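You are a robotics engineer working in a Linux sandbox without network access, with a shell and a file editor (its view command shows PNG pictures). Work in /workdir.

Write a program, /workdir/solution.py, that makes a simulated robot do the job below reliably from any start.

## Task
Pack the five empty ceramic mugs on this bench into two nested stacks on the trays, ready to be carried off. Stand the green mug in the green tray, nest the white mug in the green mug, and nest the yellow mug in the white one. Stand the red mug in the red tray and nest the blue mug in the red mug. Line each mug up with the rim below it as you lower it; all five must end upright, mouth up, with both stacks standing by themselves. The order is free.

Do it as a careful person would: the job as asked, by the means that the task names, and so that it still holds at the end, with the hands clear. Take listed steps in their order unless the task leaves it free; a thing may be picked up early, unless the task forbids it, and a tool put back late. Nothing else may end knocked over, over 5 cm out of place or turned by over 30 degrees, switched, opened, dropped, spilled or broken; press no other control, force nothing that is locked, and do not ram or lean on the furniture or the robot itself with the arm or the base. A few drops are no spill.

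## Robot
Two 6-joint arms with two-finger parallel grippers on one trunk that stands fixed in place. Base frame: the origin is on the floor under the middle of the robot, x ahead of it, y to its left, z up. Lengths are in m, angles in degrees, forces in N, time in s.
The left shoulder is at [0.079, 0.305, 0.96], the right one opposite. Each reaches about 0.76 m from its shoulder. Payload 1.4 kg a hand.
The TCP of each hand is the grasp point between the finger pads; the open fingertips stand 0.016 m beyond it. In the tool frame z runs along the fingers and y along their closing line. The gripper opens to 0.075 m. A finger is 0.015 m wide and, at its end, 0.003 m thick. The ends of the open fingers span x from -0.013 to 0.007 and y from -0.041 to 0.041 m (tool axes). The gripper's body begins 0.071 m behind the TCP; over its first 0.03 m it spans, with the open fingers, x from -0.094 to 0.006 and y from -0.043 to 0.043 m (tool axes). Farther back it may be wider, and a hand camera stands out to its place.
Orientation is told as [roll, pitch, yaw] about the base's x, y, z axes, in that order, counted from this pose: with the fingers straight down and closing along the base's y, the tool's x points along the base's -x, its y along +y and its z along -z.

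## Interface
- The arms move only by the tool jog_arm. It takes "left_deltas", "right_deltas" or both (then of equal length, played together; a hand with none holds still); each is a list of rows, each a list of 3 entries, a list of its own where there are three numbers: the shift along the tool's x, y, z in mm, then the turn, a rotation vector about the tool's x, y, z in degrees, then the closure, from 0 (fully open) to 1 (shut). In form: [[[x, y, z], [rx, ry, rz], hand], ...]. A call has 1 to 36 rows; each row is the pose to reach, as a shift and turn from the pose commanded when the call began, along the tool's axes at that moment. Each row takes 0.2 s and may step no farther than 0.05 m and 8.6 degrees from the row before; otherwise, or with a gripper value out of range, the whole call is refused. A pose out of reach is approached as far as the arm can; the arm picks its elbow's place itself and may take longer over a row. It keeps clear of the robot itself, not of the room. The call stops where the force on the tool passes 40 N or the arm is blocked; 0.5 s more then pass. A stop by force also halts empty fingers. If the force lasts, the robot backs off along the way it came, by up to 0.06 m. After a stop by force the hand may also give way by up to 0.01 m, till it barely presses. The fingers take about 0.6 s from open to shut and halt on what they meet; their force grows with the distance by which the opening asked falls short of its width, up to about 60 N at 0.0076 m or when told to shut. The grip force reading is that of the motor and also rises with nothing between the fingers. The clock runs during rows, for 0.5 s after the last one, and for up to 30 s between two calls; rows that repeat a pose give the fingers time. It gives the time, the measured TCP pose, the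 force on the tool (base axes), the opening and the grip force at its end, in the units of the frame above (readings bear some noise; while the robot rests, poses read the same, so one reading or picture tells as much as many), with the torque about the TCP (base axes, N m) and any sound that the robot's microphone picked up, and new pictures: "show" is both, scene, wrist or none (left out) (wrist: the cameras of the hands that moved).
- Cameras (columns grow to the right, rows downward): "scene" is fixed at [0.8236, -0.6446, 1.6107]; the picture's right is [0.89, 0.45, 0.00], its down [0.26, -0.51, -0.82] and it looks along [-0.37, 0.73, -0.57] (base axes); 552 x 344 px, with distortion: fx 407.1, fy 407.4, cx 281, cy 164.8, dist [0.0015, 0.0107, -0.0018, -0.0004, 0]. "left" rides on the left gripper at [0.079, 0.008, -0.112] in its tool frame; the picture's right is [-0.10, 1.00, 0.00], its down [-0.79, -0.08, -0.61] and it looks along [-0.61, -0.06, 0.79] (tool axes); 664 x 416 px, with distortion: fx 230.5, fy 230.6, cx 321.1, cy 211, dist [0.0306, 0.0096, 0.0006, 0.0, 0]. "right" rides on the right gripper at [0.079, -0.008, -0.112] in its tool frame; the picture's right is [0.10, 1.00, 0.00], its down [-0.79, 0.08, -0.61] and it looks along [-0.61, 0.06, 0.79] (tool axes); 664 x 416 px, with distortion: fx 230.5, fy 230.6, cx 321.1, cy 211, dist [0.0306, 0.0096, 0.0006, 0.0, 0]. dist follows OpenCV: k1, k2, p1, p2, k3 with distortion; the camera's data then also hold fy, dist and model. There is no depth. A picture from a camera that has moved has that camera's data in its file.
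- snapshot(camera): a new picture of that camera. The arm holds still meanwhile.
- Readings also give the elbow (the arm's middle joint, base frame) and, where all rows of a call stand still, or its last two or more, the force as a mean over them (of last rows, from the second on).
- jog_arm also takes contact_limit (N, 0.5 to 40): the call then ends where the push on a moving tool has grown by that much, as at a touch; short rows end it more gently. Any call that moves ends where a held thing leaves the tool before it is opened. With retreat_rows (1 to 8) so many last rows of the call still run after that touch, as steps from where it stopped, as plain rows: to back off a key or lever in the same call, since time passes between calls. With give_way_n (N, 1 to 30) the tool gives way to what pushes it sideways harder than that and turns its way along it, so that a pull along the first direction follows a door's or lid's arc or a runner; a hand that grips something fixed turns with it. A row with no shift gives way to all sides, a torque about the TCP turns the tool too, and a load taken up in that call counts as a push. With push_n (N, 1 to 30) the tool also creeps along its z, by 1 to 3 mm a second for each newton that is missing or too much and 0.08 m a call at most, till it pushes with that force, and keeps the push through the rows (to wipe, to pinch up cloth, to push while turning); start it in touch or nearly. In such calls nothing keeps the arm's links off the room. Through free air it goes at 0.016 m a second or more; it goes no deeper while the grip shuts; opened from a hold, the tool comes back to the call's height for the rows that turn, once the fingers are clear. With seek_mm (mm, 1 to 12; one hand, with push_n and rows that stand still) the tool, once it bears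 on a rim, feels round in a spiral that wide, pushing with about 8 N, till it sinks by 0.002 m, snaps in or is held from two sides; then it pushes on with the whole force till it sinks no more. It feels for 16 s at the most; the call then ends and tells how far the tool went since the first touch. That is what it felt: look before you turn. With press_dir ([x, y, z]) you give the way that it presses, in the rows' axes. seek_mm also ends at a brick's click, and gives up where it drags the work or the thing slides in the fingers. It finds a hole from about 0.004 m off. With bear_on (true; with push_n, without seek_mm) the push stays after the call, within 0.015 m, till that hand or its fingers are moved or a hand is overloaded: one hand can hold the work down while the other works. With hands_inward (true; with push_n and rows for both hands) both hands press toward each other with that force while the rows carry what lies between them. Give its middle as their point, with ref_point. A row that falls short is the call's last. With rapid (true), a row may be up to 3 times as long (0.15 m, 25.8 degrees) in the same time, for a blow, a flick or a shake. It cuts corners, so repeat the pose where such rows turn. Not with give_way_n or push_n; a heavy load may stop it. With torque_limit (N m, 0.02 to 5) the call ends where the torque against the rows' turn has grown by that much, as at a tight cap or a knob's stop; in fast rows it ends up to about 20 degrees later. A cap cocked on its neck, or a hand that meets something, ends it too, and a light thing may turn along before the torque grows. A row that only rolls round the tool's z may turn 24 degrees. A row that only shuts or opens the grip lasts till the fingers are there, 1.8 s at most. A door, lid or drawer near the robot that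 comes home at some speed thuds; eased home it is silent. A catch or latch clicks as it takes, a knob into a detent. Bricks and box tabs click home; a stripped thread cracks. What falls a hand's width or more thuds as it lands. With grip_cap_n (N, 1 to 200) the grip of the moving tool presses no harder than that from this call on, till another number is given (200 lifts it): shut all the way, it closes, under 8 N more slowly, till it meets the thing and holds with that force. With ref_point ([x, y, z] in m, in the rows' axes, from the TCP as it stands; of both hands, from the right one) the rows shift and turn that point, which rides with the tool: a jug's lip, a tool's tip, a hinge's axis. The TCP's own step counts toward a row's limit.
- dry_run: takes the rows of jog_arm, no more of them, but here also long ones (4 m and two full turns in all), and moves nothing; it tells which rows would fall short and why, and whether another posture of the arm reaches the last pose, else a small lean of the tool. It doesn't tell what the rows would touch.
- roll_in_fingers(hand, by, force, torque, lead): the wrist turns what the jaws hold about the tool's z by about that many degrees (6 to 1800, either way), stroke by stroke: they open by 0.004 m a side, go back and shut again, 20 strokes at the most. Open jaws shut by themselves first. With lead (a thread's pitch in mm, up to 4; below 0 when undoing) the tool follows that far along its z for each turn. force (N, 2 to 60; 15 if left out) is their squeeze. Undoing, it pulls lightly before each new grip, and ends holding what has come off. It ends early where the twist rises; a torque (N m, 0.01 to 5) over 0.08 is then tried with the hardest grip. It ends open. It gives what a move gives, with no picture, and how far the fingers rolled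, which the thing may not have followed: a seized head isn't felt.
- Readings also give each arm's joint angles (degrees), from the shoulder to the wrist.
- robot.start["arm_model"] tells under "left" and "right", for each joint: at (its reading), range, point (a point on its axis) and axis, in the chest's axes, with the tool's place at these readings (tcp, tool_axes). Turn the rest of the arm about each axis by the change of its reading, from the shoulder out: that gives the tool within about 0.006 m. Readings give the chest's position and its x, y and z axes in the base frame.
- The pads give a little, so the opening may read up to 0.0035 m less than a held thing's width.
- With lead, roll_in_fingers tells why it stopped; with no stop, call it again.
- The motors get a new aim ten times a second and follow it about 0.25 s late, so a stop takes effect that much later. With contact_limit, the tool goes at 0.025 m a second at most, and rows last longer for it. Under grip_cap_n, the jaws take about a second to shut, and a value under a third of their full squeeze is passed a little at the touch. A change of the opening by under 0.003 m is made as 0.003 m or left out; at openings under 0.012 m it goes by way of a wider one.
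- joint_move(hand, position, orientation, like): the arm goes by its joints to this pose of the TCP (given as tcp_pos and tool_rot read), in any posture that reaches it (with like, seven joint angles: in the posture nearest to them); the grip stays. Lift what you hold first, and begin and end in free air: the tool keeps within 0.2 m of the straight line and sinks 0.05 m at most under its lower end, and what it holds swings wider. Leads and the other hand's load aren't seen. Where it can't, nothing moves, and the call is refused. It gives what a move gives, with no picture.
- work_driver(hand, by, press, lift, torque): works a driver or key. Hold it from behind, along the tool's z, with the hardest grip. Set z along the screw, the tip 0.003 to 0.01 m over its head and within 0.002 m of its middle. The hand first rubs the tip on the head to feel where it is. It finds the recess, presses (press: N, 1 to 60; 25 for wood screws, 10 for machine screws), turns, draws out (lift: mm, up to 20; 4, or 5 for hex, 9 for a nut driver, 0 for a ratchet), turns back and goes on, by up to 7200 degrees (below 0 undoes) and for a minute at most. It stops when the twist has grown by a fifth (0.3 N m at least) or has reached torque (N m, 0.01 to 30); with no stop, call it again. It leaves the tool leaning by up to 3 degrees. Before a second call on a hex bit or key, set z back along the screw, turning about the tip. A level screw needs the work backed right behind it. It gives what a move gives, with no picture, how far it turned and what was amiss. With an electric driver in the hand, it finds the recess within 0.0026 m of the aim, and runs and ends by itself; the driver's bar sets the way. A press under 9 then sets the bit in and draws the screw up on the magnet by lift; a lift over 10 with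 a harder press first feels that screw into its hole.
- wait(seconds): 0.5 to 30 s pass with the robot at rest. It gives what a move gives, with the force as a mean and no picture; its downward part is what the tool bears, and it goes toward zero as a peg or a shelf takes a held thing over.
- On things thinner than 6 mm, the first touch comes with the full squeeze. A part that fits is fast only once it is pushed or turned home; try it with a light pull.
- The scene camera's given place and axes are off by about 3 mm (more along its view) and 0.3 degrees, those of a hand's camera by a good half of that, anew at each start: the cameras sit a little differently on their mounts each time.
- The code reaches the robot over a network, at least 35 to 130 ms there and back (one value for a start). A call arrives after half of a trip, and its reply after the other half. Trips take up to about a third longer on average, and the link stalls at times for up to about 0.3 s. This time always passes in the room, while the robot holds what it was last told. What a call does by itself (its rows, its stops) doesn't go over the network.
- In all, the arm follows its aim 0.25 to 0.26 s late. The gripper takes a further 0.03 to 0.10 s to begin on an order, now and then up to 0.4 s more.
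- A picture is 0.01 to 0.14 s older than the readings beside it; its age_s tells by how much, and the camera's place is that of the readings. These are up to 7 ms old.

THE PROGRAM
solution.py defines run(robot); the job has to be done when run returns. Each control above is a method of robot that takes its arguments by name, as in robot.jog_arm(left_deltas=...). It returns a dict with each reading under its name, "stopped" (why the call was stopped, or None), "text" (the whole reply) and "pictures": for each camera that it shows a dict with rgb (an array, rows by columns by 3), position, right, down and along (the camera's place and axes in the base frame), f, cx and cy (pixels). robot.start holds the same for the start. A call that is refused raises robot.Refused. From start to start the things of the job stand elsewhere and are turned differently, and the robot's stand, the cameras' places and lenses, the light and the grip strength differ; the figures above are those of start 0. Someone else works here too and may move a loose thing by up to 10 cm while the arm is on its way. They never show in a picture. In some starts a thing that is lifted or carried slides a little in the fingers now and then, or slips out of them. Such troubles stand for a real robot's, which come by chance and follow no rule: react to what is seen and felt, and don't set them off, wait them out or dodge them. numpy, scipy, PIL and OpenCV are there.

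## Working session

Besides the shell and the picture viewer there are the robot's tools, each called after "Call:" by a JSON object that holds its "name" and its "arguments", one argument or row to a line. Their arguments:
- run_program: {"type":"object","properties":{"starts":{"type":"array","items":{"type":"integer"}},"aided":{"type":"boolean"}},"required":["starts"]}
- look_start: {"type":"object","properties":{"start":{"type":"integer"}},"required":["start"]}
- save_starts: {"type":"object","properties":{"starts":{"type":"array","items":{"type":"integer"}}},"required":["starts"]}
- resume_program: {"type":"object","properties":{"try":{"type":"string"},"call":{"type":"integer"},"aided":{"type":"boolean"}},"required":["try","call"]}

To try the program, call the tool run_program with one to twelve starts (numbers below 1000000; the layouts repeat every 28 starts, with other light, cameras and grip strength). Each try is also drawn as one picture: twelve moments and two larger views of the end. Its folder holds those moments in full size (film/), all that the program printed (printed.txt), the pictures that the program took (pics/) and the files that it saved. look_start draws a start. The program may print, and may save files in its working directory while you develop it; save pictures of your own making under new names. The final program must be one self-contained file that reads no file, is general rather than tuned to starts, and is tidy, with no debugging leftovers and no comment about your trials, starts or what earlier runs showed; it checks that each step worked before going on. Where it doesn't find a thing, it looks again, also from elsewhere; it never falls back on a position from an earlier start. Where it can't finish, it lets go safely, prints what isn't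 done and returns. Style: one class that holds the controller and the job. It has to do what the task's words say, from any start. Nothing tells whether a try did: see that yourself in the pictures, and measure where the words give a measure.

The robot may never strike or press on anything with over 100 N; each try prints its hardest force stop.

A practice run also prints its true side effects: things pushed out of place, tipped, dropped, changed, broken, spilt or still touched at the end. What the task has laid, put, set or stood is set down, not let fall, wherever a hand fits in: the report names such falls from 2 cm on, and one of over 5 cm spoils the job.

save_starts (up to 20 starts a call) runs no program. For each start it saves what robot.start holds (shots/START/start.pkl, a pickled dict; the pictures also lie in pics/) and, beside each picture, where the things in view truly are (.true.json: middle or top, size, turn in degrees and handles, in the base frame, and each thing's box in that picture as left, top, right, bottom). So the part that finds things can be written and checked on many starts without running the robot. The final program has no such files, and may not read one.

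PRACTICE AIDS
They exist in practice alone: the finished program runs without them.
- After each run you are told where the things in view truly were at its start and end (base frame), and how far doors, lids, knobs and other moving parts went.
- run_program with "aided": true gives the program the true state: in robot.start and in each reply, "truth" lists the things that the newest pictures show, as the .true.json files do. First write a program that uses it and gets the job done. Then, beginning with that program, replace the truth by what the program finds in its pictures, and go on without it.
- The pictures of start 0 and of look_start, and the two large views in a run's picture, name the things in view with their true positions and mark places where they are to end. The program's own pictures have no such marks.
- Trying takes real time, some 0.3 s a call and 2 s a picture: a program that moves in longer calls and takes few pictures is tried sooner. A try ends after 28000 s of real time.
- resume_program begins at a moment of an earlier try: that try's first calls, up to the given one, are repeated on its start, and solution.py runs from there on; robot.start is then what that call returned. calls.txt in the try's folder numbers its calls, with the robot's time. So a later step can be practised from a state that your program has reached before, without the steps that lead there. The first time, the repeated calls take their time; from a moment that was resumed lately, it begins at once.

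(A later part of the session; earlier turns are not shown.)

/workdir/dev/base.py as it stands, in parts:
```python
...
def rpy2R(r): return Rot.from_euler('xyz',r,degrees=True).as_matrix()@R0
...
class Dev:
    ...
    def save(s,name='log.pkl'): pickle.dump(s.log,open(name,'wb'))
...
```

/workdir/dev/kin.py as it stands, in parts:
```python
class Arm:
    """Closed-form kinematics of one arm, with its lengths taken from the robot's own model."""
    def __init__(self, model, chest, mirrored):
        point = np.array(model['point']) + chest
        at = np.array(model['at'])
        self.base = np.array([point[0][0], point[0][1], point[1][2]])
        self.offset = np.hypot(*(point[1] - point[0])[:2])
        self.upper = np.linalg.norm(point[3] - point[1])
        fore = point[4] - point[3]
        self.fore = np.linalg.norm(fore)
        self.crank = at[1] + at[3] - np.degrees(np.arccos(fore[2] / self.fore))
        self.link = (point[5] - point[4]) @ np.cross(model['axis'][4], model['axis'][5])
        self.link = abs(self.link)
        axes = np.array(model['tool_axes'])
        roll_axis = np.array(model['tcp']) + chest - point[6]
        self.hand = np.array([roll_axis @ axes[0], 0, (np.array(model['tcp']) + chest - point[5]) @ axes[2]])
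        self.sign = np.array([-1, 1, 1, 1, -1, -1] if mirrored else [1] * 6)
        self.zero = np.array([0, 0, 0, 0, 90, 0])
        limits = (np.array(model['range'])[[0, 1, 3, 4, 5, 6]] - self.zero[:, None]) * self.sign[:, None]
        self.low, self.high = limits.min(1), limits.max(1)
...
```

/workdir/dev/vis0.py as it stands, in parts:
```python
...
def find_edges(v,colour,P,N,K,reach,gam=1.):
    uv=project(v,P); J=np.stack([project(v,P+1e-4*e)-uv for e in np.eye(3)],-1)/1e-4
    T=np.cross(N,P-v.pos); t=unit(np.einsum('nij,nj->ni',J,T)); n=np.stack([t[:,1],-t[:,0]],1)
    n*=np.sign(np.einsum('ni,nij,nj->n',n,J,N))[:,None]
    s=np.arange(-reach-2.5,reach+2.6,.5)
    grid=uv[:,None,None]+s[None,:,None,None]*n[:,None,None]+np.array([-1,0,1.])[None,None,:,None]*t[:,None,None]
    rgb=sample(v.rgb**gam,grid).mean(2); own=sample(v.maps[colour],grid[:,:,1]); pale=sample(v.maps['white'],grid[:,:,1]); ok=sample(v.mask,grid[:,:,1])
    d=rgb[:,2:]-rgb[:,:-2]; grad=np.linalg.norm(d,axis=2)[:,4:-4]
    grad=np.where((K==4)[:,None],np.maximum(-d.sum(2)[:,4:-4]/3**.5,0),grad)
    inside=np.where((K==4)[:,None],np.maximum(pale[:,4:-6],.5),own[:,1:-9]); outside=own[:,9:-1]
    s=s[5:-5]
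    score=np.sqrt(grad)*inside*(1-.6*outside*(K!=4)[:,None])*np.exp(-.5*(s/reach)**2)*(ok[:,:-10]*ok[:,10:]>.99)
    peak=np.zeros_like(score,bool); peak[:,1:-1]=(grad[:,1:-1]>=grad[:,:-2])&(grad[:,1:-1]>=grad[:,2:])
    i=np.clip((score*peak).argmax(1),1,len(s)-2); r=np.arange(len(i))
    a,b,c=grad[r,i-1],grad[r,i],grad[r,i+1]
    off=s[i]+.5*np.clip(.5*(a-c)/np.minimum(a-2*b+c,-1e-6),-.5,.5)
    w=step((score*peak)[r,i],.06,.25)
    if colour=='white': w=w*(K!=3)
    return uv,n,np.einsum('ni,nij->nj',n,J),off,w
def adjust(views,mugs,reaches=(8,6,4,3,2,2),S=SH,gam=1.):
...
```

```bash
mkdir -p /workdir/src; cd /workdir; python3 -c "import scipy,numpy,cv2,sys;print(scipy.__version__,numpy.__version__,cv2.__version__,sys.version)"
cat > src/a_geometry.py <<'E'
"""Packs five mugs into two nested stacks on their trays.

The trays lie beyond the reach of a hand that points down, so each mug is carried by its handle,
with the hand pitched forward; a mug whose handle faces the wrong way is first turned by its rim.
The cameras find the things, measure how far each hand truly is from its readings, and line a
held mug up with the rim below it.

Lengths are in metres, angles in degrees. A pose is a 4 x 4 matrix in the base frame; most helpers
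also take whole arrays of them. A mug's pose lies in the middle of its foot, with x to the handle.
"""
from itertools import product
from types import SimpleNamespace as Record

import cv2
import numpy as np
from scipy.spatial.transform import Rotation

# The job: each arm builds one stack, bottom first, in the tray of the bottom mug's colour.
STACKS = {'left': ('green', 'white', 'yellow'), 'right': ('red', 'blue')}

# The things.
BENCH = 0.88
MUG_HEIGHT, RIM_RADIUS, FOOT_RADIUS = 0.095, 0.0392, 0.0373
SEAT_DEPTH = 0.004
HANDLE = np.array([(0.047, 0, 0.081), (0.054, 0, 0.082), (0.062, 0, 0.079), (0.069, 0, 0.071),
                   (0.073, 0, 0.060), (0.071, 0, 0.047), (0.066, 0, 0.037), (0.059, 0, 0.027),
                   (0.050, 0, 0.020)])
TRAY_HALF, TRAY_HEIGHT, TRAY_FLOOR, TRAY_WALL = np.array([0.11, 0.08]), 0.03, 0.003, 0.006
MACHINE_HEIGHT = 0.19

# The hand, in the tool's axes. A finger is a wedge with sections (z, least x, thickness).
FINGER = np.array([(0.017, -0.013, 0.003), (-0.012, -0.038, 0.008), (-0.068, -0.094, 0.026)])
PALM = np.array(list(product((-0.094, 0.006), (-0.047, 0.047), (-0.09, -0.068))))
CAMERA = np.array([0.084, 0, -0.118])
FULL_OPENING = 0.075
SOFTNESS = np.array([1.7, 1.8, 3.6, 14, 14, 14])  # joints' sag per metre of a mug's lever

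X, Y, UP = np.eye(3)
DOWNWARD = np.diag([-1.0, 1.0, -1.0])


# ---------------------------------------------------------------- geometry

def length(vectors):
    return np.linalg.norm(vectors, axis=-1)


def unit(vectors):
    return vectors / (length(vectors)[..., None] + 1e-12)


def ramp(values, zero, one):
    return np.clip((values - zero) / (one - zero), 0, 1)


def wrap(angles):
    return (angles + 180) % 360 - 180


def heading(vectors):
    return np.degrees(np.arctan2(vectors[..., 1], vectors[..., 0]))


def toward(angles):
    angles = np.radians(angles)
    return np.stack([np.cos(angles), np.sin(angles), 0 * angles], -1)


def turn(axis, angles=1.0):
    """Rotation matrices about an axis, by the angles times the axis' length."""
    vectors = np.radians(np.asarray(angles, float)[..., None] * axis)
    size = length(vectors)[..., None, None]
    skew = np.cross(np.eye(3), unit(vectors)[..., None, :])
    return np.eye(3) + np.sin(size) * skew + (1 - np.cos(size)) * skew @ skew


def turn_vector(matrices):
    return Rotation.from_matrix(matrices).as_rotvec(degrees=True)


def frame(position=np.zeros(3), axes=np.eye(3)):
    position = np.asarray(position, float)
    poses = np.zeros(np.broadcast_shapes(position.shape[:-1], axes.shape[:-2]) + (4, 4))
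    poses[..., :3, :3], poses[..., :3, 3], poses[..., 3, 3] = axes, position, 1
    return poses


def upright(position, yaw):
    return frame(position, turn(UP, yaw))


def pitched(position, azimuth, pitch):
    """Tool poses with the closing line level and the fingers pitched from straight down."""
    return frame(position, turn(UP, azimuth) @ turn(-Y, pitch) @ DOWNWARD)


def origin(poses):
    return poses[..., :3, 3]


def yaw_of(poses):
    return heading(poses[..., :3, 0])


def tilt_of(poses):
    return np.degrees(np.arccos(np.clip(poses[..., 2, 2], -1, 1)))


def shifted(poses, shift):
    return frame(shift) @ poses


def to_world(poses, points):
    return points @ np.swapaxes(poses[..., :3, :3], -1, -2) + origin(poses)[..., None, :]


def to_local(pose, points):
    return (points - origin(pose)) @ pose[:3, :3]


def grid(*ranges):
    """All combinations of the values, as one flat array for each range."""
    return [values.ravel() for values in np.meshgrid(*ranges, indexing='ij')]


def ring(radius, height, angles):
    return radius * toward(np.asarray(angles, float)) + height * UP


def outside(*excess):
    """Signed distance from a box-like solid, given how far a point lies beyond each face pair."""
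    return (np.sqrt(sum(np.maximum(e, 0) ** 2 for e in excess))
            + np.minimum(np.maximum.reduce(excess), 0))


def gap_to_body(pose, points):
    x, y, z = np.moveaxis(to_local(pose, points), -1, 0)
    return outside(np.hypot(x, y) - RIM_RADIUS, abs(z - MUG_HEIGHT / 2) - MUG_HEIGHT / 2)


def gap_to_handle(pose, points):
    x, y, z = np.moveaxis(to_local(pose, points), -1, 0)
    return outside(abs(x - 0.057) - 0.02, abs(y) - 0.007, abs(z - 0.051) - 0.035)


def gap_to_walls(pose, points):
    x, y, z = np.moveaxis(to_local(pose, points), -1, 0)
    across = outside(abs(x) - TRAY_HALF[0], abs(y) - TRAY_HALF[1])
    return outside(abs(across + TRAY_WALL / 2) - TRAY_WALL / 2, z - TRAY_HEIGHT)


MUG_SKIN = np.vstack([ring(RIM_RADIUS, z, np.arange(0, 360, 30)) for z in (0, 0.045, MUG_HEIGHT)]
                     + [(HANDLE - 0.05 * UP) * 1.07 + 0.05 * UP + y * Y for y in (-0.007, 0.007)])


# ---------------------------------------------------------------- the arms

def make_arm(name, model, chest):
    """Lengths and limits of one arm, from the robot's own model of it."""
    points, angles = np.array(model['point']) + chest, np.array(model['at'])
    tcp, axes = np.array(model['tcp']) + chest, np.array(model['tool_axes'])
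    forearm = points[4] - points[3]
    arm = Record(
        name=name, moving=[0, 1, 3, 4, 5, 6], zero=np.array([0, 0, 0, 0, 90, 0]),
        base=np.array([*points[0, :2], points[1, 2]]), offset=length((points[1] - points[0])[:2]),
        upper=length(points[3] - points[1]), fore=length(forearm),
        crank=angles[1] + angles[3] - np.degrees(np.arccos(unit(forearm)[2])),
        link=abs((points[5] - points[4]) @ np.cross(model['axis'][4], model['axis'][5])),
        hand=np.array([(tcp - points[6]) @ axes[0], 0, (tcp - points[5]) @ axes[2]]))
    signs = np.array([-1, 1, 1, 1, -1, -1] if name == 'left' else [1] * 6)
    limits = (np.array(model['range'])[arm.moving] - arm.zero[:, None]) * signs[:, None]
    arm.low, arm.high = limits.min(1), limits.max(1)
    return arm


def linkage(arm, joints):
    """Shoulder, elbow, wrist, the hand's pivot and the tool's pose at these joint angles."""
    yaw, lean, bend, nod, swing, roll = np.moveaxis(joints, -1, 0)

    def along(angle):
        angle = np.radians(angle)[..., None]
        return np.sin(angle) * toward(yaw) + np.cos(angle) * UP

    shoulder = arm.base + arm.offset * toward(yaw)
    elbow = shoulder + arm.upper * along(lean)
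    wrist = elbow + arm.fore * along(lean + bend - arm.crank)
    pivot = wrist + arm.link * along(lean + bend + nod)
    axes = (turn(UP, yaw) @ turn(Y, lean + bend + nod - 180) @ turn(-X, swing) @ DOWNWARD
            @ turn(UP, roll))
    return shoulder, elbow, wrist, pivot, frame(pivot + axes @ arm.hand, axes)


def tool_pose(arm, joints):
    return linkage(arm, joints)[-1]


def solve(arm, poses):
    """Joint angles for tool poses; beyond its reach the arm comes out stretched."""
    axes = poses[..., :3, :3]
    pivot = origin(poses) - axes @ arm.hand - arm.base
    yaw = heading(pivot)
    ahead, aside = ((toward(a)[..., None, :] @ axes)[..., 0, :] for a in (yaw, yaw + 90))
    pitch = np.arctan2(ahead[..., 2], axes[..., 2, 2]) % (2 * np.pi)
    swing = -np.arcsin(np.clip(aside[..., 2], -1, 1))
    roll = np.arctan2(aside[..., 0], aside[..., 1])
    out = length(pivot[..., :2]) - arm.offset - arm.link * np.sin(pitch)
    rise = pivot[..., 2] - arm.link * np.cos(pitch)
    cosine = (out ** 2 + rise ** 2 - arm.upper ** 2 - arm.fore ** 2) / (2 * arm.upper * arm.fore)
    fold = np.arccos(np.clip(cosine, -1, 1))
    lean = np.arctan2(out, rise) - np.arctan2(arm.fore * np.sin(fold),
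                                              arm.upper + arm.fore * np.cos(fold))
    bend = fold + np.radians(arm.crank)
    return np.degrees(np.stack([np.radians(yaw), lean, bend, pitch - lean - bend, swing, roll], -1))


def slack(arm, poses):
    """How many degrees the poses leave to the nearest joint limit or to a stretched elbow."""
    joints = solve(arm, poses)
    return np.minimum(np.minimum(joints - arm.low, arm.high - joints).min(-1) - 4,
                      (joints[..., 2] - arm.crank - 14) / 2)


def sag(arm, joints, centre):
    """How far the joints give under a mug whose centre lies there in the tool's axes."""
    nudged = tool_pose(arm, joints[..., None, :] + 0.01 * np.eye(7, 6))
    heights = to_world(nudged, centre[None])[..., 0, 2]
    return -SOFTNESS * np.degrees(heights[..., :6] - heights[..., 6:]) / 0.01


def finger_corners(opening, sections):
    return np.array([[[(x, side * (opening / 2 + y), z) for x in (back, 0.006) for y in (0, thick)]
                      for z, back, thick in sections] for side in (-1, 1)])


def rods(arm, joints):
    """The arm from the elbow on as rods (one end, other end, radius); the upper arm comes last."""
    shoulder, elbow, wrist, pivot, pose = linkage(arm, joints)
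    crest = np.cross(unit(pivot - wrist), toward(joints[..., 0] + 90))
    motor, stem, camera = np.moveaxis(
        to_world(pose, np.array([(-0.044, 0, -0.11), (-0.02, 0, -0.125), CAMERA])), -2, 0)
    return [(elbow, wrist, 0.038), (wrist, pivot, 0.035), (pivot, pivot + 0.075 * crest, 0.036),
            (pivot, motor, 0.034), (stem, camera, 0.007), (camera, camera, 0.017),
            (shoulder, elbow, 0.04)]


def arm_skin(arm, joints, opening):
    """Balls (centres, radii) that fill the hand and the forearm."""
    heights = np.linspace(FINGER[-1, 0], FINGER[0, 0], 6)
    corners = finger_corners(opening, np.stack(
        [np.interp(heights, FINGER[::-1, 0], column) for column in FINGER[::-1].T], 1))
    middles = (corners[:, :, 1] + corners[:, :, 3]) / 2
    hand = np.vstack([corners.reshape(-1, 3), middles.reshape(-1, 3), PALM])
    centres, radii = [to_world(tool_pose(arm, joints), hand)], [np.zeros(len(hand))]
    shares = np.linspace(0, 1, 4)[:, None]
    for start, end, radius in rods(arm, joints)[:-1]:
        centres.append(start[..., None, :] + shares * (end - start)[..., None, :])
        radii.append(np.full(len(shares), radius))
    return np.concatenate(centres, -2), np.concatenate(radii)


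def gap_to_rod(start, end, radius, points):
    share = np.clip((points - start) @ (end - start) / (length(end - start) ** 2 + 1e-9), 0, 1)
    return length(points - start - share[..., None] * (end - start)) - radius


E
cat > dev/t.py <<'E'
exec(open('dev/base.py').read()); exec(open('dev/kin.py').read()); exec(open('dev/vis0.py').read()); old_project=project; old_view=make_view
exec(open('src/a_geometry.py').read())
from PIL import Image
S=pickle.load(open('shots/4/start.pkl','rb'))
arms={h:make_arm(h,S['arm_model'][h],np.array(S['chest position'])) for h in('left','right')}
A=Arm(S['arm_model']['left'],np.array(S['chest position']),True); q=np.array([20,10,100,20,-30,40.])
print(abs(A.pose(q)[0]-origin(tool_pose(arms['left'],q))).max(),abs(A.pose(q)[1]-tool_pose(arms['left'],q)[:3,:3]).max(),solve(arms['left'],tool_pose(arms['left'],q)), arms['left'].low,arms['left'].high)
L=pickle.load(open('runs/013_start4/log.pkl','rb')); ims=[]; last=None
for t,r,c in L:
    if t!='snap': last=r; continue
    if 'scene' in r['pictures']: cam='scene'
    elif len(ims)==0 and last['right_gripper_width']<.02: cam='right'
    else: continue
    v=old_view(r['pictures'][cam]); k=3; im=cv2.resize((255*v.rgb**.6).astype(np.uint8),None,fx=k,fy=k,interpolation=cv2.INTER_CUBIC)
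    for h,a in arms.items():
        T=frame(last[h+'_tcp_pos'],rpy2R(last[h+'_tool_rot'])); q=solve(a,T)+(np.array([-0.6749,1.9166,-0.4103,0.8734,-0.9337,0.3064]) if h=='right' and cam=='scene' else 0); T=tool_pose(a,q)
        ball=unit(np.array([p for p in product((-1,0,1),repeat=3) if any(p)],float))
        F=finger_corners(last[h+'_gripper_width'],FINGER)
        parts=[to_world(T,F[s,i:i+2].reshape(-1,3)) for s in(0,1) for i in(0,1)]+[to_world(T,PALM)]
        if cam!=h: parts+=[np.vstack([s+r_*ball,e+r_*ball]) for s,e,r_ in rods(a,q)]
        for P in parts:
            if ((P-v.pos)@v.R[:,2]).min()<.01: continue
            cv2.polylines(im,[cv2.convexHull(((old_project(v,P)+.5)*k).astype(np.int32))],True,(0,255,255),1)
    if cam=='scene':
        for x in(.1,.15,.2): cv2.polylines(im,[((old_project(v,np.array([[x,-.3,.9],[x,.4,.9]]))+.5)*k).astype(np.int32)],False,(255,255,0),1)
    ims.append(im[::-1,::-1][:900,:1500] if cam!='scene' else im[:900,:1500])
    if len(ims)==2: break
Image.fromarray(np.vstack(ims)).save('dev/z.png')
E
python3 dev/t.py
```

```text
1.16.1 2.3.5 4.12.0 3.13.15 (main, Aug  5 2026, 12:25:43) [GCC 15.3.0]
2.255973186038318e-13 1.500244373175974e-12 [ 20.  10. 100.  20. -30.  40.] [-173.  -88.    2.  -88.  -88. -118.] [148. 118. 175.  88.  88. 118.]
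```

View /workdir/dev/z.png

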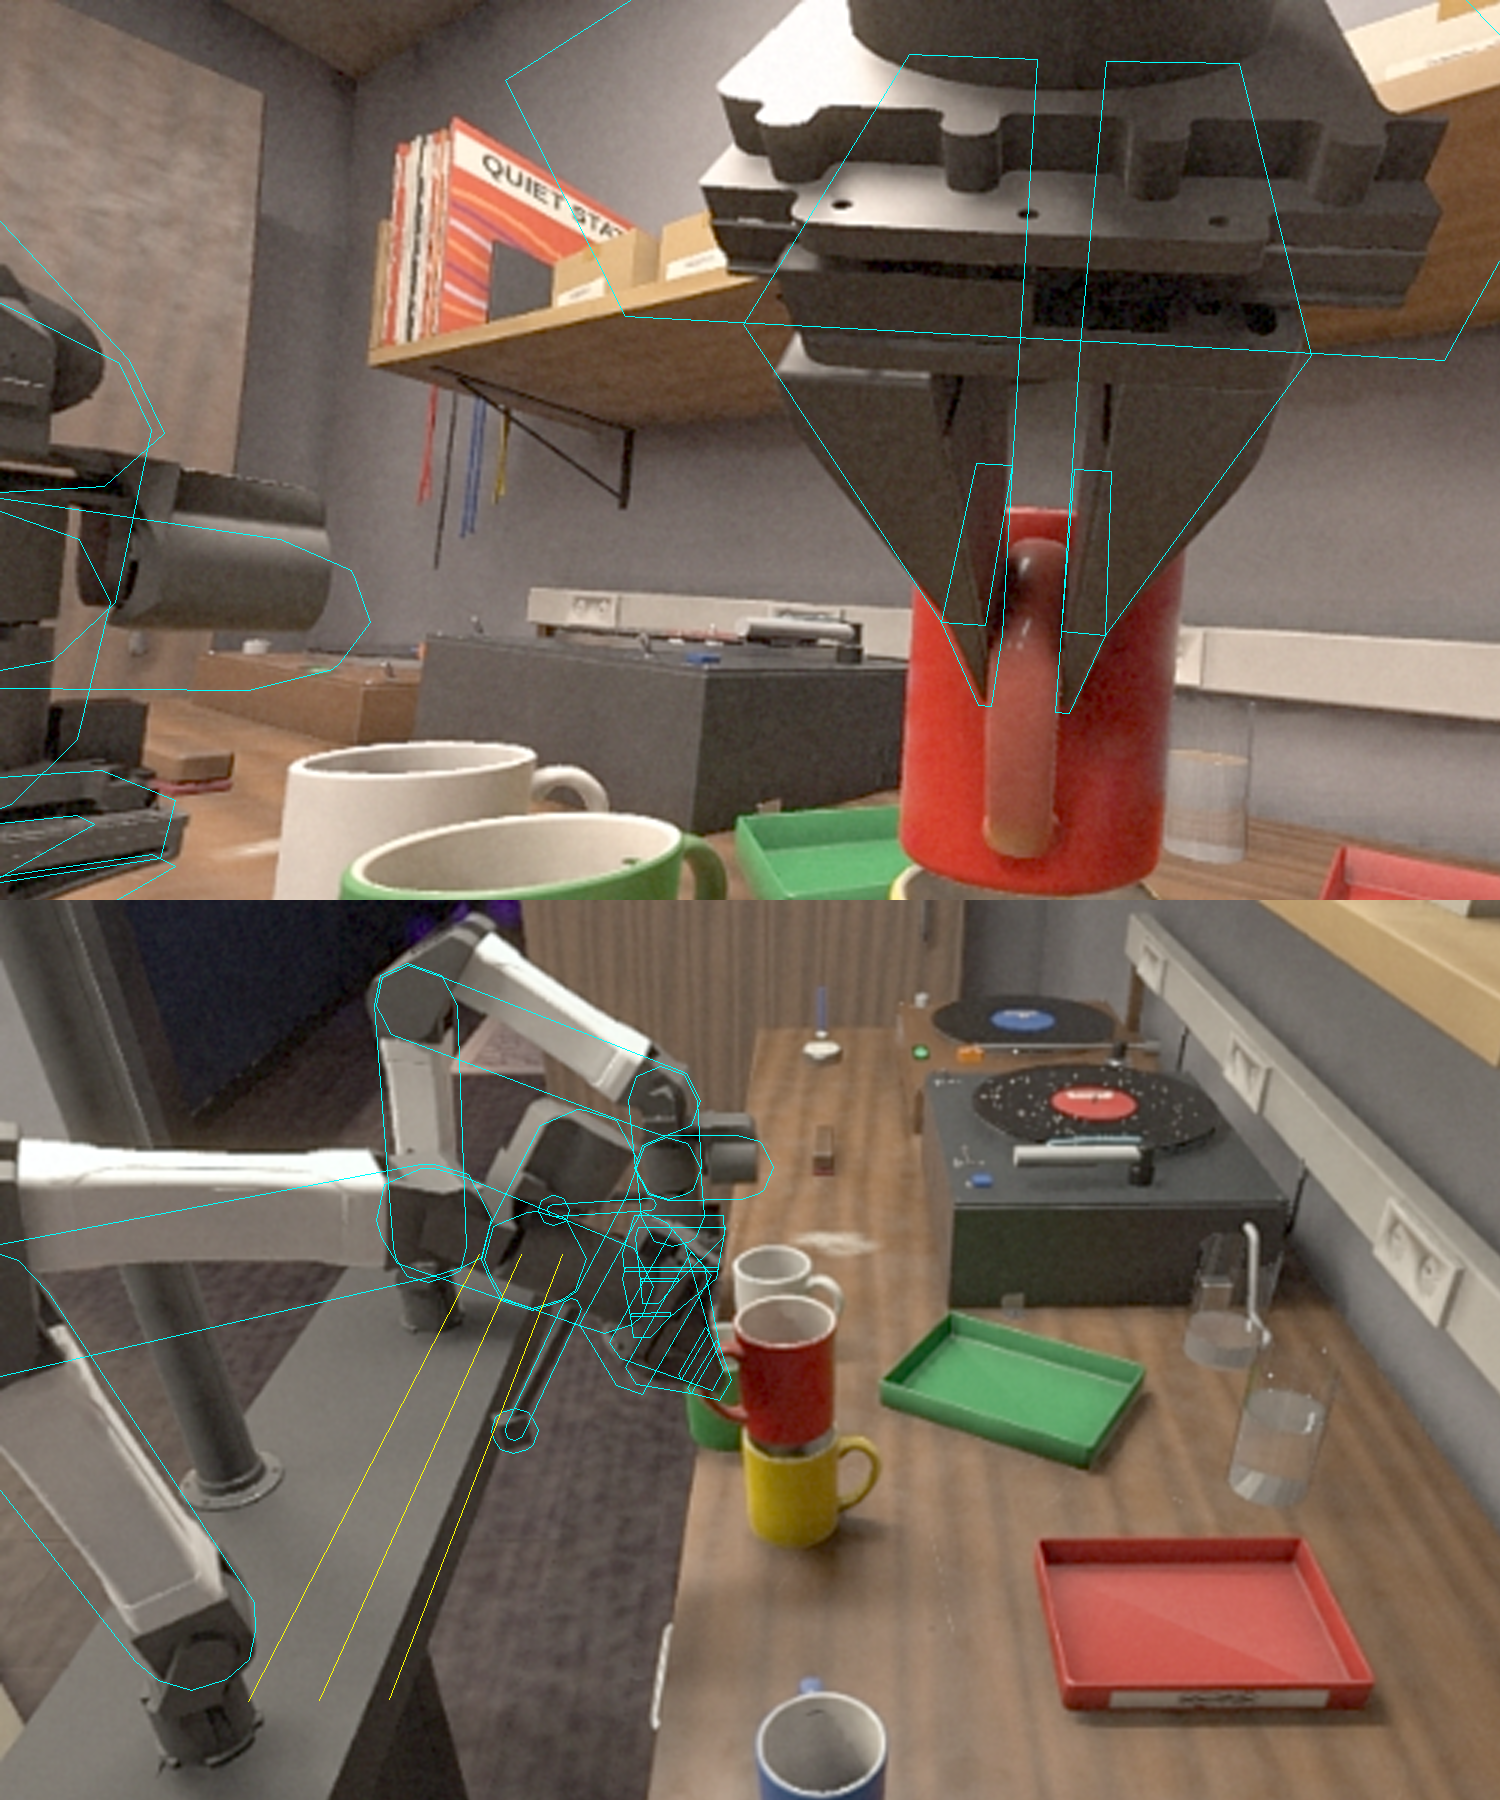

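```bash
cd /workdir; python3 - <<'E'
p='src/a_geometry.py'; s=open(p).read()
s=s.replace("""    crest = np.cross(unit(pivot - wrist), toward(joints[..., 0] + 90))
""","""    side = toward(joints[..., 0] + 90)
    crank = elbow + 0.06 * np.cross(unit(wrist - elbow), side) + 0.015 * unit(wrist - elbow)
    crest = pivot + 0.07 * np.cross(unit(pivot - wrist), side) - 0.012 * unit(pivot - wrist)
""")
s=s.replace("""    return [(elbow, wrist, 0.038), (wrist, pivot, 0.035), (pivot, pivot + 0.075 * crest, 0.036),
            (pivot, motor, 0.034), (stem, camera, 0.007), (camera, camera, 0.017),
            (shoulder, elbow, 0.04)]""","""    return [(shoulder, elbow, 0.04), (elbow, crank, 0.04), (crank, wrist, 0.038),
            (wrist, pivot, 0.035), (pivot, crest, 0.038), (pivot, motor, 0.034),
            (stem, camera, 0.007), (camera, camera, 0.017)]""")
s=s.replace('"""The arm from the elbow on as rods (one end, other end, radius); the upper arm comes last."""','"""The arm, from the shoulder to the hand\'s camera, as rods: one end, other end, radius."""')
s=s.replace("in rods(arm, joints)[:-1]:","in rods(arm, joints)[2:]:")
open(p,'w').write(s)
E
cat > src/b_vision.py <<'E'
# ---------------------------------------------------------------- pictures

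def colour_maps(rgb):
    """For each colour, how much every pixel looks like it (0 to 1)."""
    smooth = cv2.cvtColor(cv2.GaussianBlur(rgb, (0, 0), 0.7), cv2.COLOR_RGB2HSV)
    hue, saturation, value = np.moveaxis(smooth, -1, 0)

    def shade(middle, near, far, dull, full):
        return (ramp(abs(wrap(hue - middle)), far, near) * ramp(saturation, dull, full)
                * ramp(value, 0.03, 0.07))

    return {'red': shade(2, 9, 15, 0.5, 0.65), 'yellow': shade(47, 10, 16, 0.62, 0.78),
            'green': shade(125, 35, 50, 0.25, 0.42), 'blue': shade(220, 22, 35, 0.28, 0.45),
            'white': ramp(saturation, 0.36, 0.24) * ramp(value, 0.22, 0.36),
            'wood': shade(22, 10, 16, 0.26, 0.34) * ramp(value, 0.1, 0.16)}


def make_view(picture):
    axes = np.array([picture['right'], picture['down'], picture['along']]).T
    rgb = picture['rgb'].astype(np.float32) / 255
    return Record(pose=frame(picture['position'], Rotation.from_matrix(axes).as_matrix()),
                  focal=np.array([picture['f'], picture.get('fy', picture['f'])]),
                  centre=np.array([picture['cx'], picture['cy']]),
                  distortion=picture.get('dist', np.zeros(5)), rgb=rgb, maps=colour_maps(rgb),
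                  free_depth=np.full(rgb.shape[:2], 9, np.float32))


def to_pixels(view, local):
    """Where points that are given in the camera's axes appear in its picture."""
    x, y = np.moveaxis(np.clip(local[..., :2] / np.maximum(local[..., 2:], 1e-4), -3, 3), -1, 0)
    k1, k2, p1, p2, k3 = view.distortion
    r = x * x + y * y
    gain = 1 + r * (k1 + r * (k2 + r * k3))
    return view.centre + view.focal * np.stack([x * gain + 2 * p1 * x * y + p2 * (r + 2 * x * x),
                                                y * gain + 2 * p2 * x * y + p1 * (r + 2 * y * y)], -1)


def project(view, points):
    return to_pixels(view, to_local(view.pose, points))


def sample(image, pixels):
    table = pixels.reshape(len(pixels), -1, 2).astype(np.float32)
    values = cv2.remap(image, table, None, cv2.INTER_LINEAR)
    return values.reshape(pixels.shape[:-1] + image.shape[2:])


def probe(view, points):
    """The points' pixels, and whether each is in the picture and not behind the robot."""
    local = to_local(view.pose, points)
    pixels = to_pixels(view, local)
    return pixels, (local[..., 2] > 0.02) & (sample(view.free_depth, pixels) > local[..., 2])


def cover(view, corners):
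    """Marks what a convex part of the robot hides in the picture."""
    local = to_local(view.pose, corners)
    if local[:, 2].min() > 0.015:
        patch = np.full_like(view.free_depth, 9)
        outline = cv2.convexHull(to_pixels(view, local).round().astype(np.int32))
        cv2.fillConvexPoly(patch, outline, float(local[:, 2].min()))
        view.free_depth = np.minimum(view.free_depth, cv2.erode(patch, np.ones((5, 5))))


# Probes of a mug that is seen from +x: on its body, beside and below it, and in its mouth.
ON_BODY = np.vstack([ring(0.037, z, (-55, -25, 25, 55)) for z in (0.012, 0.035, 0.06, 0.083)])
OFF_BODY = np.vstack([ring(0.047, z, (-90, 90)) for z in (0.015, 0.04, 0.065, 0.088)]
                     + [ring(0.047, -0.006, (-30, 0, 30)), ring(0.047, 0.104, (150, 180, 210))])
IN_MOUTH = ring(0.018, MUG_HEIGHT, (45, 135, 225, 315))

# Probes of a tray: along each wall, and the way in which that wall faces.
WALL_NORMALS = np.repeat(toward(np.arange(0, 360, 90)), 7, 0)
WALL_POINTS = (WALL_NORMALS + np.tile(np.linspace(-0.85, 0.85, 7), 4)[:, None]
               * np.cross(UP, WALL_NORMALS)) * [*TRAY_HALF, 0]


def mug_probes(poses, eye):
    """Points that show a mug's colour, points that do not, and points that show its inside."""
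    sight = ((eye - origin(poses))[:, None] @ poses[:, :3, :3])[:, 0] - MUG_HEIGHT * UP
    facing = poses @ upright(np.zeros(3), heading(sight))
    steepness = ramp(unit(sight)[:, 2], 0.15, 0.35)
    return (to_world(facing, ON_BODY), to_world(facing, OFF_BODY), to_world(facing, IN_MOUTH),
            steepness)


def tray_probes(poses, eye):
    """Points just inside and just outside a tray's outline."""
    walls, normals = to_world(poses, WALL_POINTS), WALL_NORMALS @ np.swapaxes(poses[:, :3, :3], 1, 2)
    far = (((eye - walls) * normals).sum(-1) < 0)[..., None]
    edge, outward = walls + far * TRAY_HEIGHT * UP, 0.003 * (normals + np.where(far, UP, -UP))
    return edge - outward, edge + outward, edge[:, :1], np.zeros(len(poses))


def likeness(view, thing, probes):
    """How well the picture shows the thing at its probes: 1 at best, 0 where it is not in view."""
    *groups, steepness = probes
    votes = []
    for points, colour in zip(groups, (thing.colour, thing.colour, 'white')):
        pixels, seen = probe(view, points)
        votes.append(((sample(view.maps[colour], pixels) * seen).mean(1), seen.mean(1)))
    (on, on_seen), (off, _), (mouth, mouth_seen) = votes
    return 1.3 * on - 0.3 * on_seen - 1.2 * off + 0.35 * steepness * (mouth - mouth_seen)


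def match(views, thing, poses):
    return sum(likeness(view, thing, thing.probes(poses, origin(view.pose))) for view in views)


def register(view, things, span):
    """Turns a camera, by up to that many degrees, till its picture shows the things in place."""
    for steps in (np.linspace(-span, span, 13), np.linspace(-span, span, 7) / 6):
        turns = turn(np.stack(grid(steps, steps, steps[::3] / 2), 1))
        back = view.pose @ np.linalg.inv(frame(axes=turns)) @ np.linalg.inv(view.pose)
        scores = -0.02 * length(turn_vector(turns)) / span
        for thing in things:
            *groups, steepness = thing.probes(thing.pose[None], origin(view.pose))
            scores += likeness(view, thing, [to_world(back, g[0]) for g in groups] + [steepness])
        view.pose = view.pose @ frame(axes=turns[scores.argmax()])


def handle_votes(view, mug, yaws, hidden):
    """For each way the handle might point, how much of it shows there beside the mug's body."""
    points = to_world(upright(origin(mug.pose), yaws), HANDLE)
    pixels, seen = probe(view, points)
    body = np.zeros_like(view.free_depth)
    outline = project(view, to_world(mug.pose, MUG_SKIN[:36] * [1.08, 1.08, 1]))
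    cv2.fillConvexPoly(body, cv2.convexHull(outline.round().astype(np.int32)), 1)
    seen &= (sample(cv2.dilate(body, np.ones((3, 3))), pixels) == 0) & ~hidden(view, points, mug)
    colours = sample(view.maps[mug.colour], pixels)
    backdrop = np.minimum(*(sample(view.maps[mug.colour], project(view, points + shift))
                            for shift in (0.014 * unit(points - origin(mug.pose) - 0.05 * UP),
                                          0.02 * unit(points - origin(mug.pose) - 0.05 * UP))))
    return ((colours - 0.35 - 0.65 * backdrop * colours) * seen).mean(1)


SIDE, FOOT, LIP, GLAZE = range(4)


def mug_outline(pose, eye):
    """Points on the edges that a camera sees of a mug, their outward normals and their kinds."""
    eye = to_local(pose, eye)
    heights = np.linspace(0.008, 0.088, 17)
    radii = np.interp(heights, (0, 0.05), (FOOT_RADIUS, RIM_RADIUS))
    edges = []
    for side in (-1, 1):
        out = toward(heading(eye) + side * np.degrees(np.arccos(radii / max(length(eye[:2]), 0.04))))
        edges.append((out * radii[:, None] + heights[:, None] * UP, out, SIDE))
    out = toward(heading(eye) + np.arange(-175, 180, 10))
    for kind, radius, height, fillet in ((FOOT, FOOT_RADIUS - 0.004, 0.004, 0.004),
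                                         (LIP, RIM_RADIUS - 0.002, MUG_HEIGHT - 0.002, 0.002),
                                         (GLAZE, 0.0385, 0.0938, 0)):
        centres = out * radius + height * UP
        level, above = ((eye - centres) * out).sum(1), eye[2] - height
        normals = unit(abs(level)[:, None] * UP - (above * np.sign(level))[:, None] * out)
        normals *= -1 if kind == FOOT else 1
        outer = (level > 0) & (above > 0.08 * level) if kind == GLAZE else (normals * out).sum(1) > 0
        shows = outer & (abs(normals[:, 2]) > 0.3)
        edges.append(((centres + fillet * normals)[shows], normals[shows], kind))
    points, normals = (np.vstack([edge[i] for edge in edges]) for i in (0, 1))
    kinds = np.concatenate([np.full(len(edge[0]), edge[2]) for edge in edges])
    return to_world(pose, points), normals @ pose[:3, :3].T, kinds


def find_edges(view, mug, reach, hidden):
    """Seeks a mug's edges within so many pixels of where they are expected.

    Gives the expected points, how a shift of each would move it across its edge (pixels per
    metre), how far off the edge was found (pixels), and how clear it was (0 to 1).
    """
    points, normals, kinds = mug_outline(mug.pose, origin(view.pose))
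    pixels = project(view, points)
    rates = (project(view, points[:, None] + 1e-4 * np.eye(3)) - pixels[:, None]) / 1e-4
    along = unit(np.einsum('ni,nij->nj', np.cross(normals, points - origin(view.pose)), rates))
    across = along[:, ::-1] * [1, -1]
    across *= np.sign(np.einsum('ni,nij,nj->n', normals, rates, across))[:, None]
    steps = np.arange(-reach - 2.5, reach + 2.6, 0.5)
    lines = pixels[:, None] + steps[:, None] * across[:, None]
    rgb = sum(sample(view.rgb, lines + k * along[:, None]) for k in (-1, 0, 1)) / 3
    change = (rgb[:, 2:] - rgb[:, :-2])[:, 4:-4]
    own, pale = (sample(view.maps[colour], lines) for colour in (mug.colour, 'white'))
    depth = to_local(view.pose, points)[:, 2:]
    free = sample(view.free_depth, lines) > depth
    # From above, the far lip is a thin white line against whatever lies behind it.
    white_lip = ((kinds == LIP) & (to_local(mug.pose, origin(view.pose))[2] > MUG_HEIGHT))[:, None]
    strength = np.where(white_lip, np.maximum(-change.sum(2) / 3 ** 0.5, 0), length(change))
    fitting = np.where(white_lip, np.maximum(pale[:, 4:-6], 0.5),
                       own[:, 1:-9] * (1 - 0.6 * own[:, 9:-1]))
    peak = np.zeros(strength.shape, bool)
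    peak[:, 1:-1] = (strength[:, 1:-1] >= strength[:, :-2]) & (strength[:, 1:-1] >= strength[:, 2:])
    steps = steps[5:-5]
    score = (np.sqrt(strength) * fitting * peak * free[:, 3:-7] * free[:, 7:-3]
             * np.exp(-0.5 * (steps / reach) ** 2))
    rows, best = np.arange(len(points)), np.clip(score.argmax(1), 1, len(steps) - 2)
    before, at, after = (strength[rows, best + k] for k in (-1, 0, 1))
    offsets = steps[best] + np.clip((before - after) / np.minimum(before - 2 * at + after, -1e-6),
                                    -1, 1) / 4
    clarity = ramp(score[rows, best], 0.06, 0.25) * ~hidden(view, points, mug) * (depth[:, 0] > 0.05)
    if mug.colour == 'white':
        clarity *= kinds != GLAZE
    return points, np.einsum('nj,nij->ni', across, rates), offsets, clarity


def fit_edges(views, mugs, hidden):
    """Shifts and turns cameras and mugs, each as far as its leeway allows, till the edges agree."""
    parts = views + mugs
    stiffness = np.concatenate([part.leeway for part in parts]) ** -2.0
    moved = np.zeros(stiffness.size)
    for reach in (8, 6, 4, 3, 2, 2):
        blocks, sightings = [], []
        for (i, view), (j, mug) in product(enumerate(views), enumerate(mugs, len(views))):
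            points, rates, offsets, clarity = find_edges(view, mug, reach, hidden)
            slopes = np.zeros((len(points), len(parts), 6))
            for index, sign in ((i, -1), (j, 1)):
                levers = np.radians(points - origin(parts[index].pose))
                slopes[:, index] = sign * np.hstack([rates, np.cross(levers, rates)])
            blocks.append((slopes.reshape(len(points), -1), offsets, clarity))
            sightings.append((view, mug, (clarity * (abs(offsets) < 1)).sum()))
        slopes, offsets, clarity = (np.concatenate(column) for column in zip(*blocks))
        step = np.zeros_like(moved)
        for scale in reach / np.array([1, 2, 4, 4, 4]):
            weights = clarity / (1 + ((offsets - slopes @ step) / scale) ** 2) ** 2 / (reach / 2) ** 2
            step = np.linalg.solve(slopes.T @ (slopes * weights[:, None]) + np.diag(stiffness),
                                   slopes.T @ (weights * offsets) - stiffness * moved)
        moved += step
        for part, change in zip(parts, step.reshape(-1, 6)):
            part.pose = frame(origin(part.pose) + change[:3], turn(change[3:]) @ part.pose[:3, :3])
    for part in parts:
        part.edges = sum(count for *pair, count in sightings if any(p is part for p in pair))


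def leeway(level, vertical, tilt, spin):
    return np.array([level, level, vertical, tilt, tilt, spin])


E
```

```text
(no output)
```

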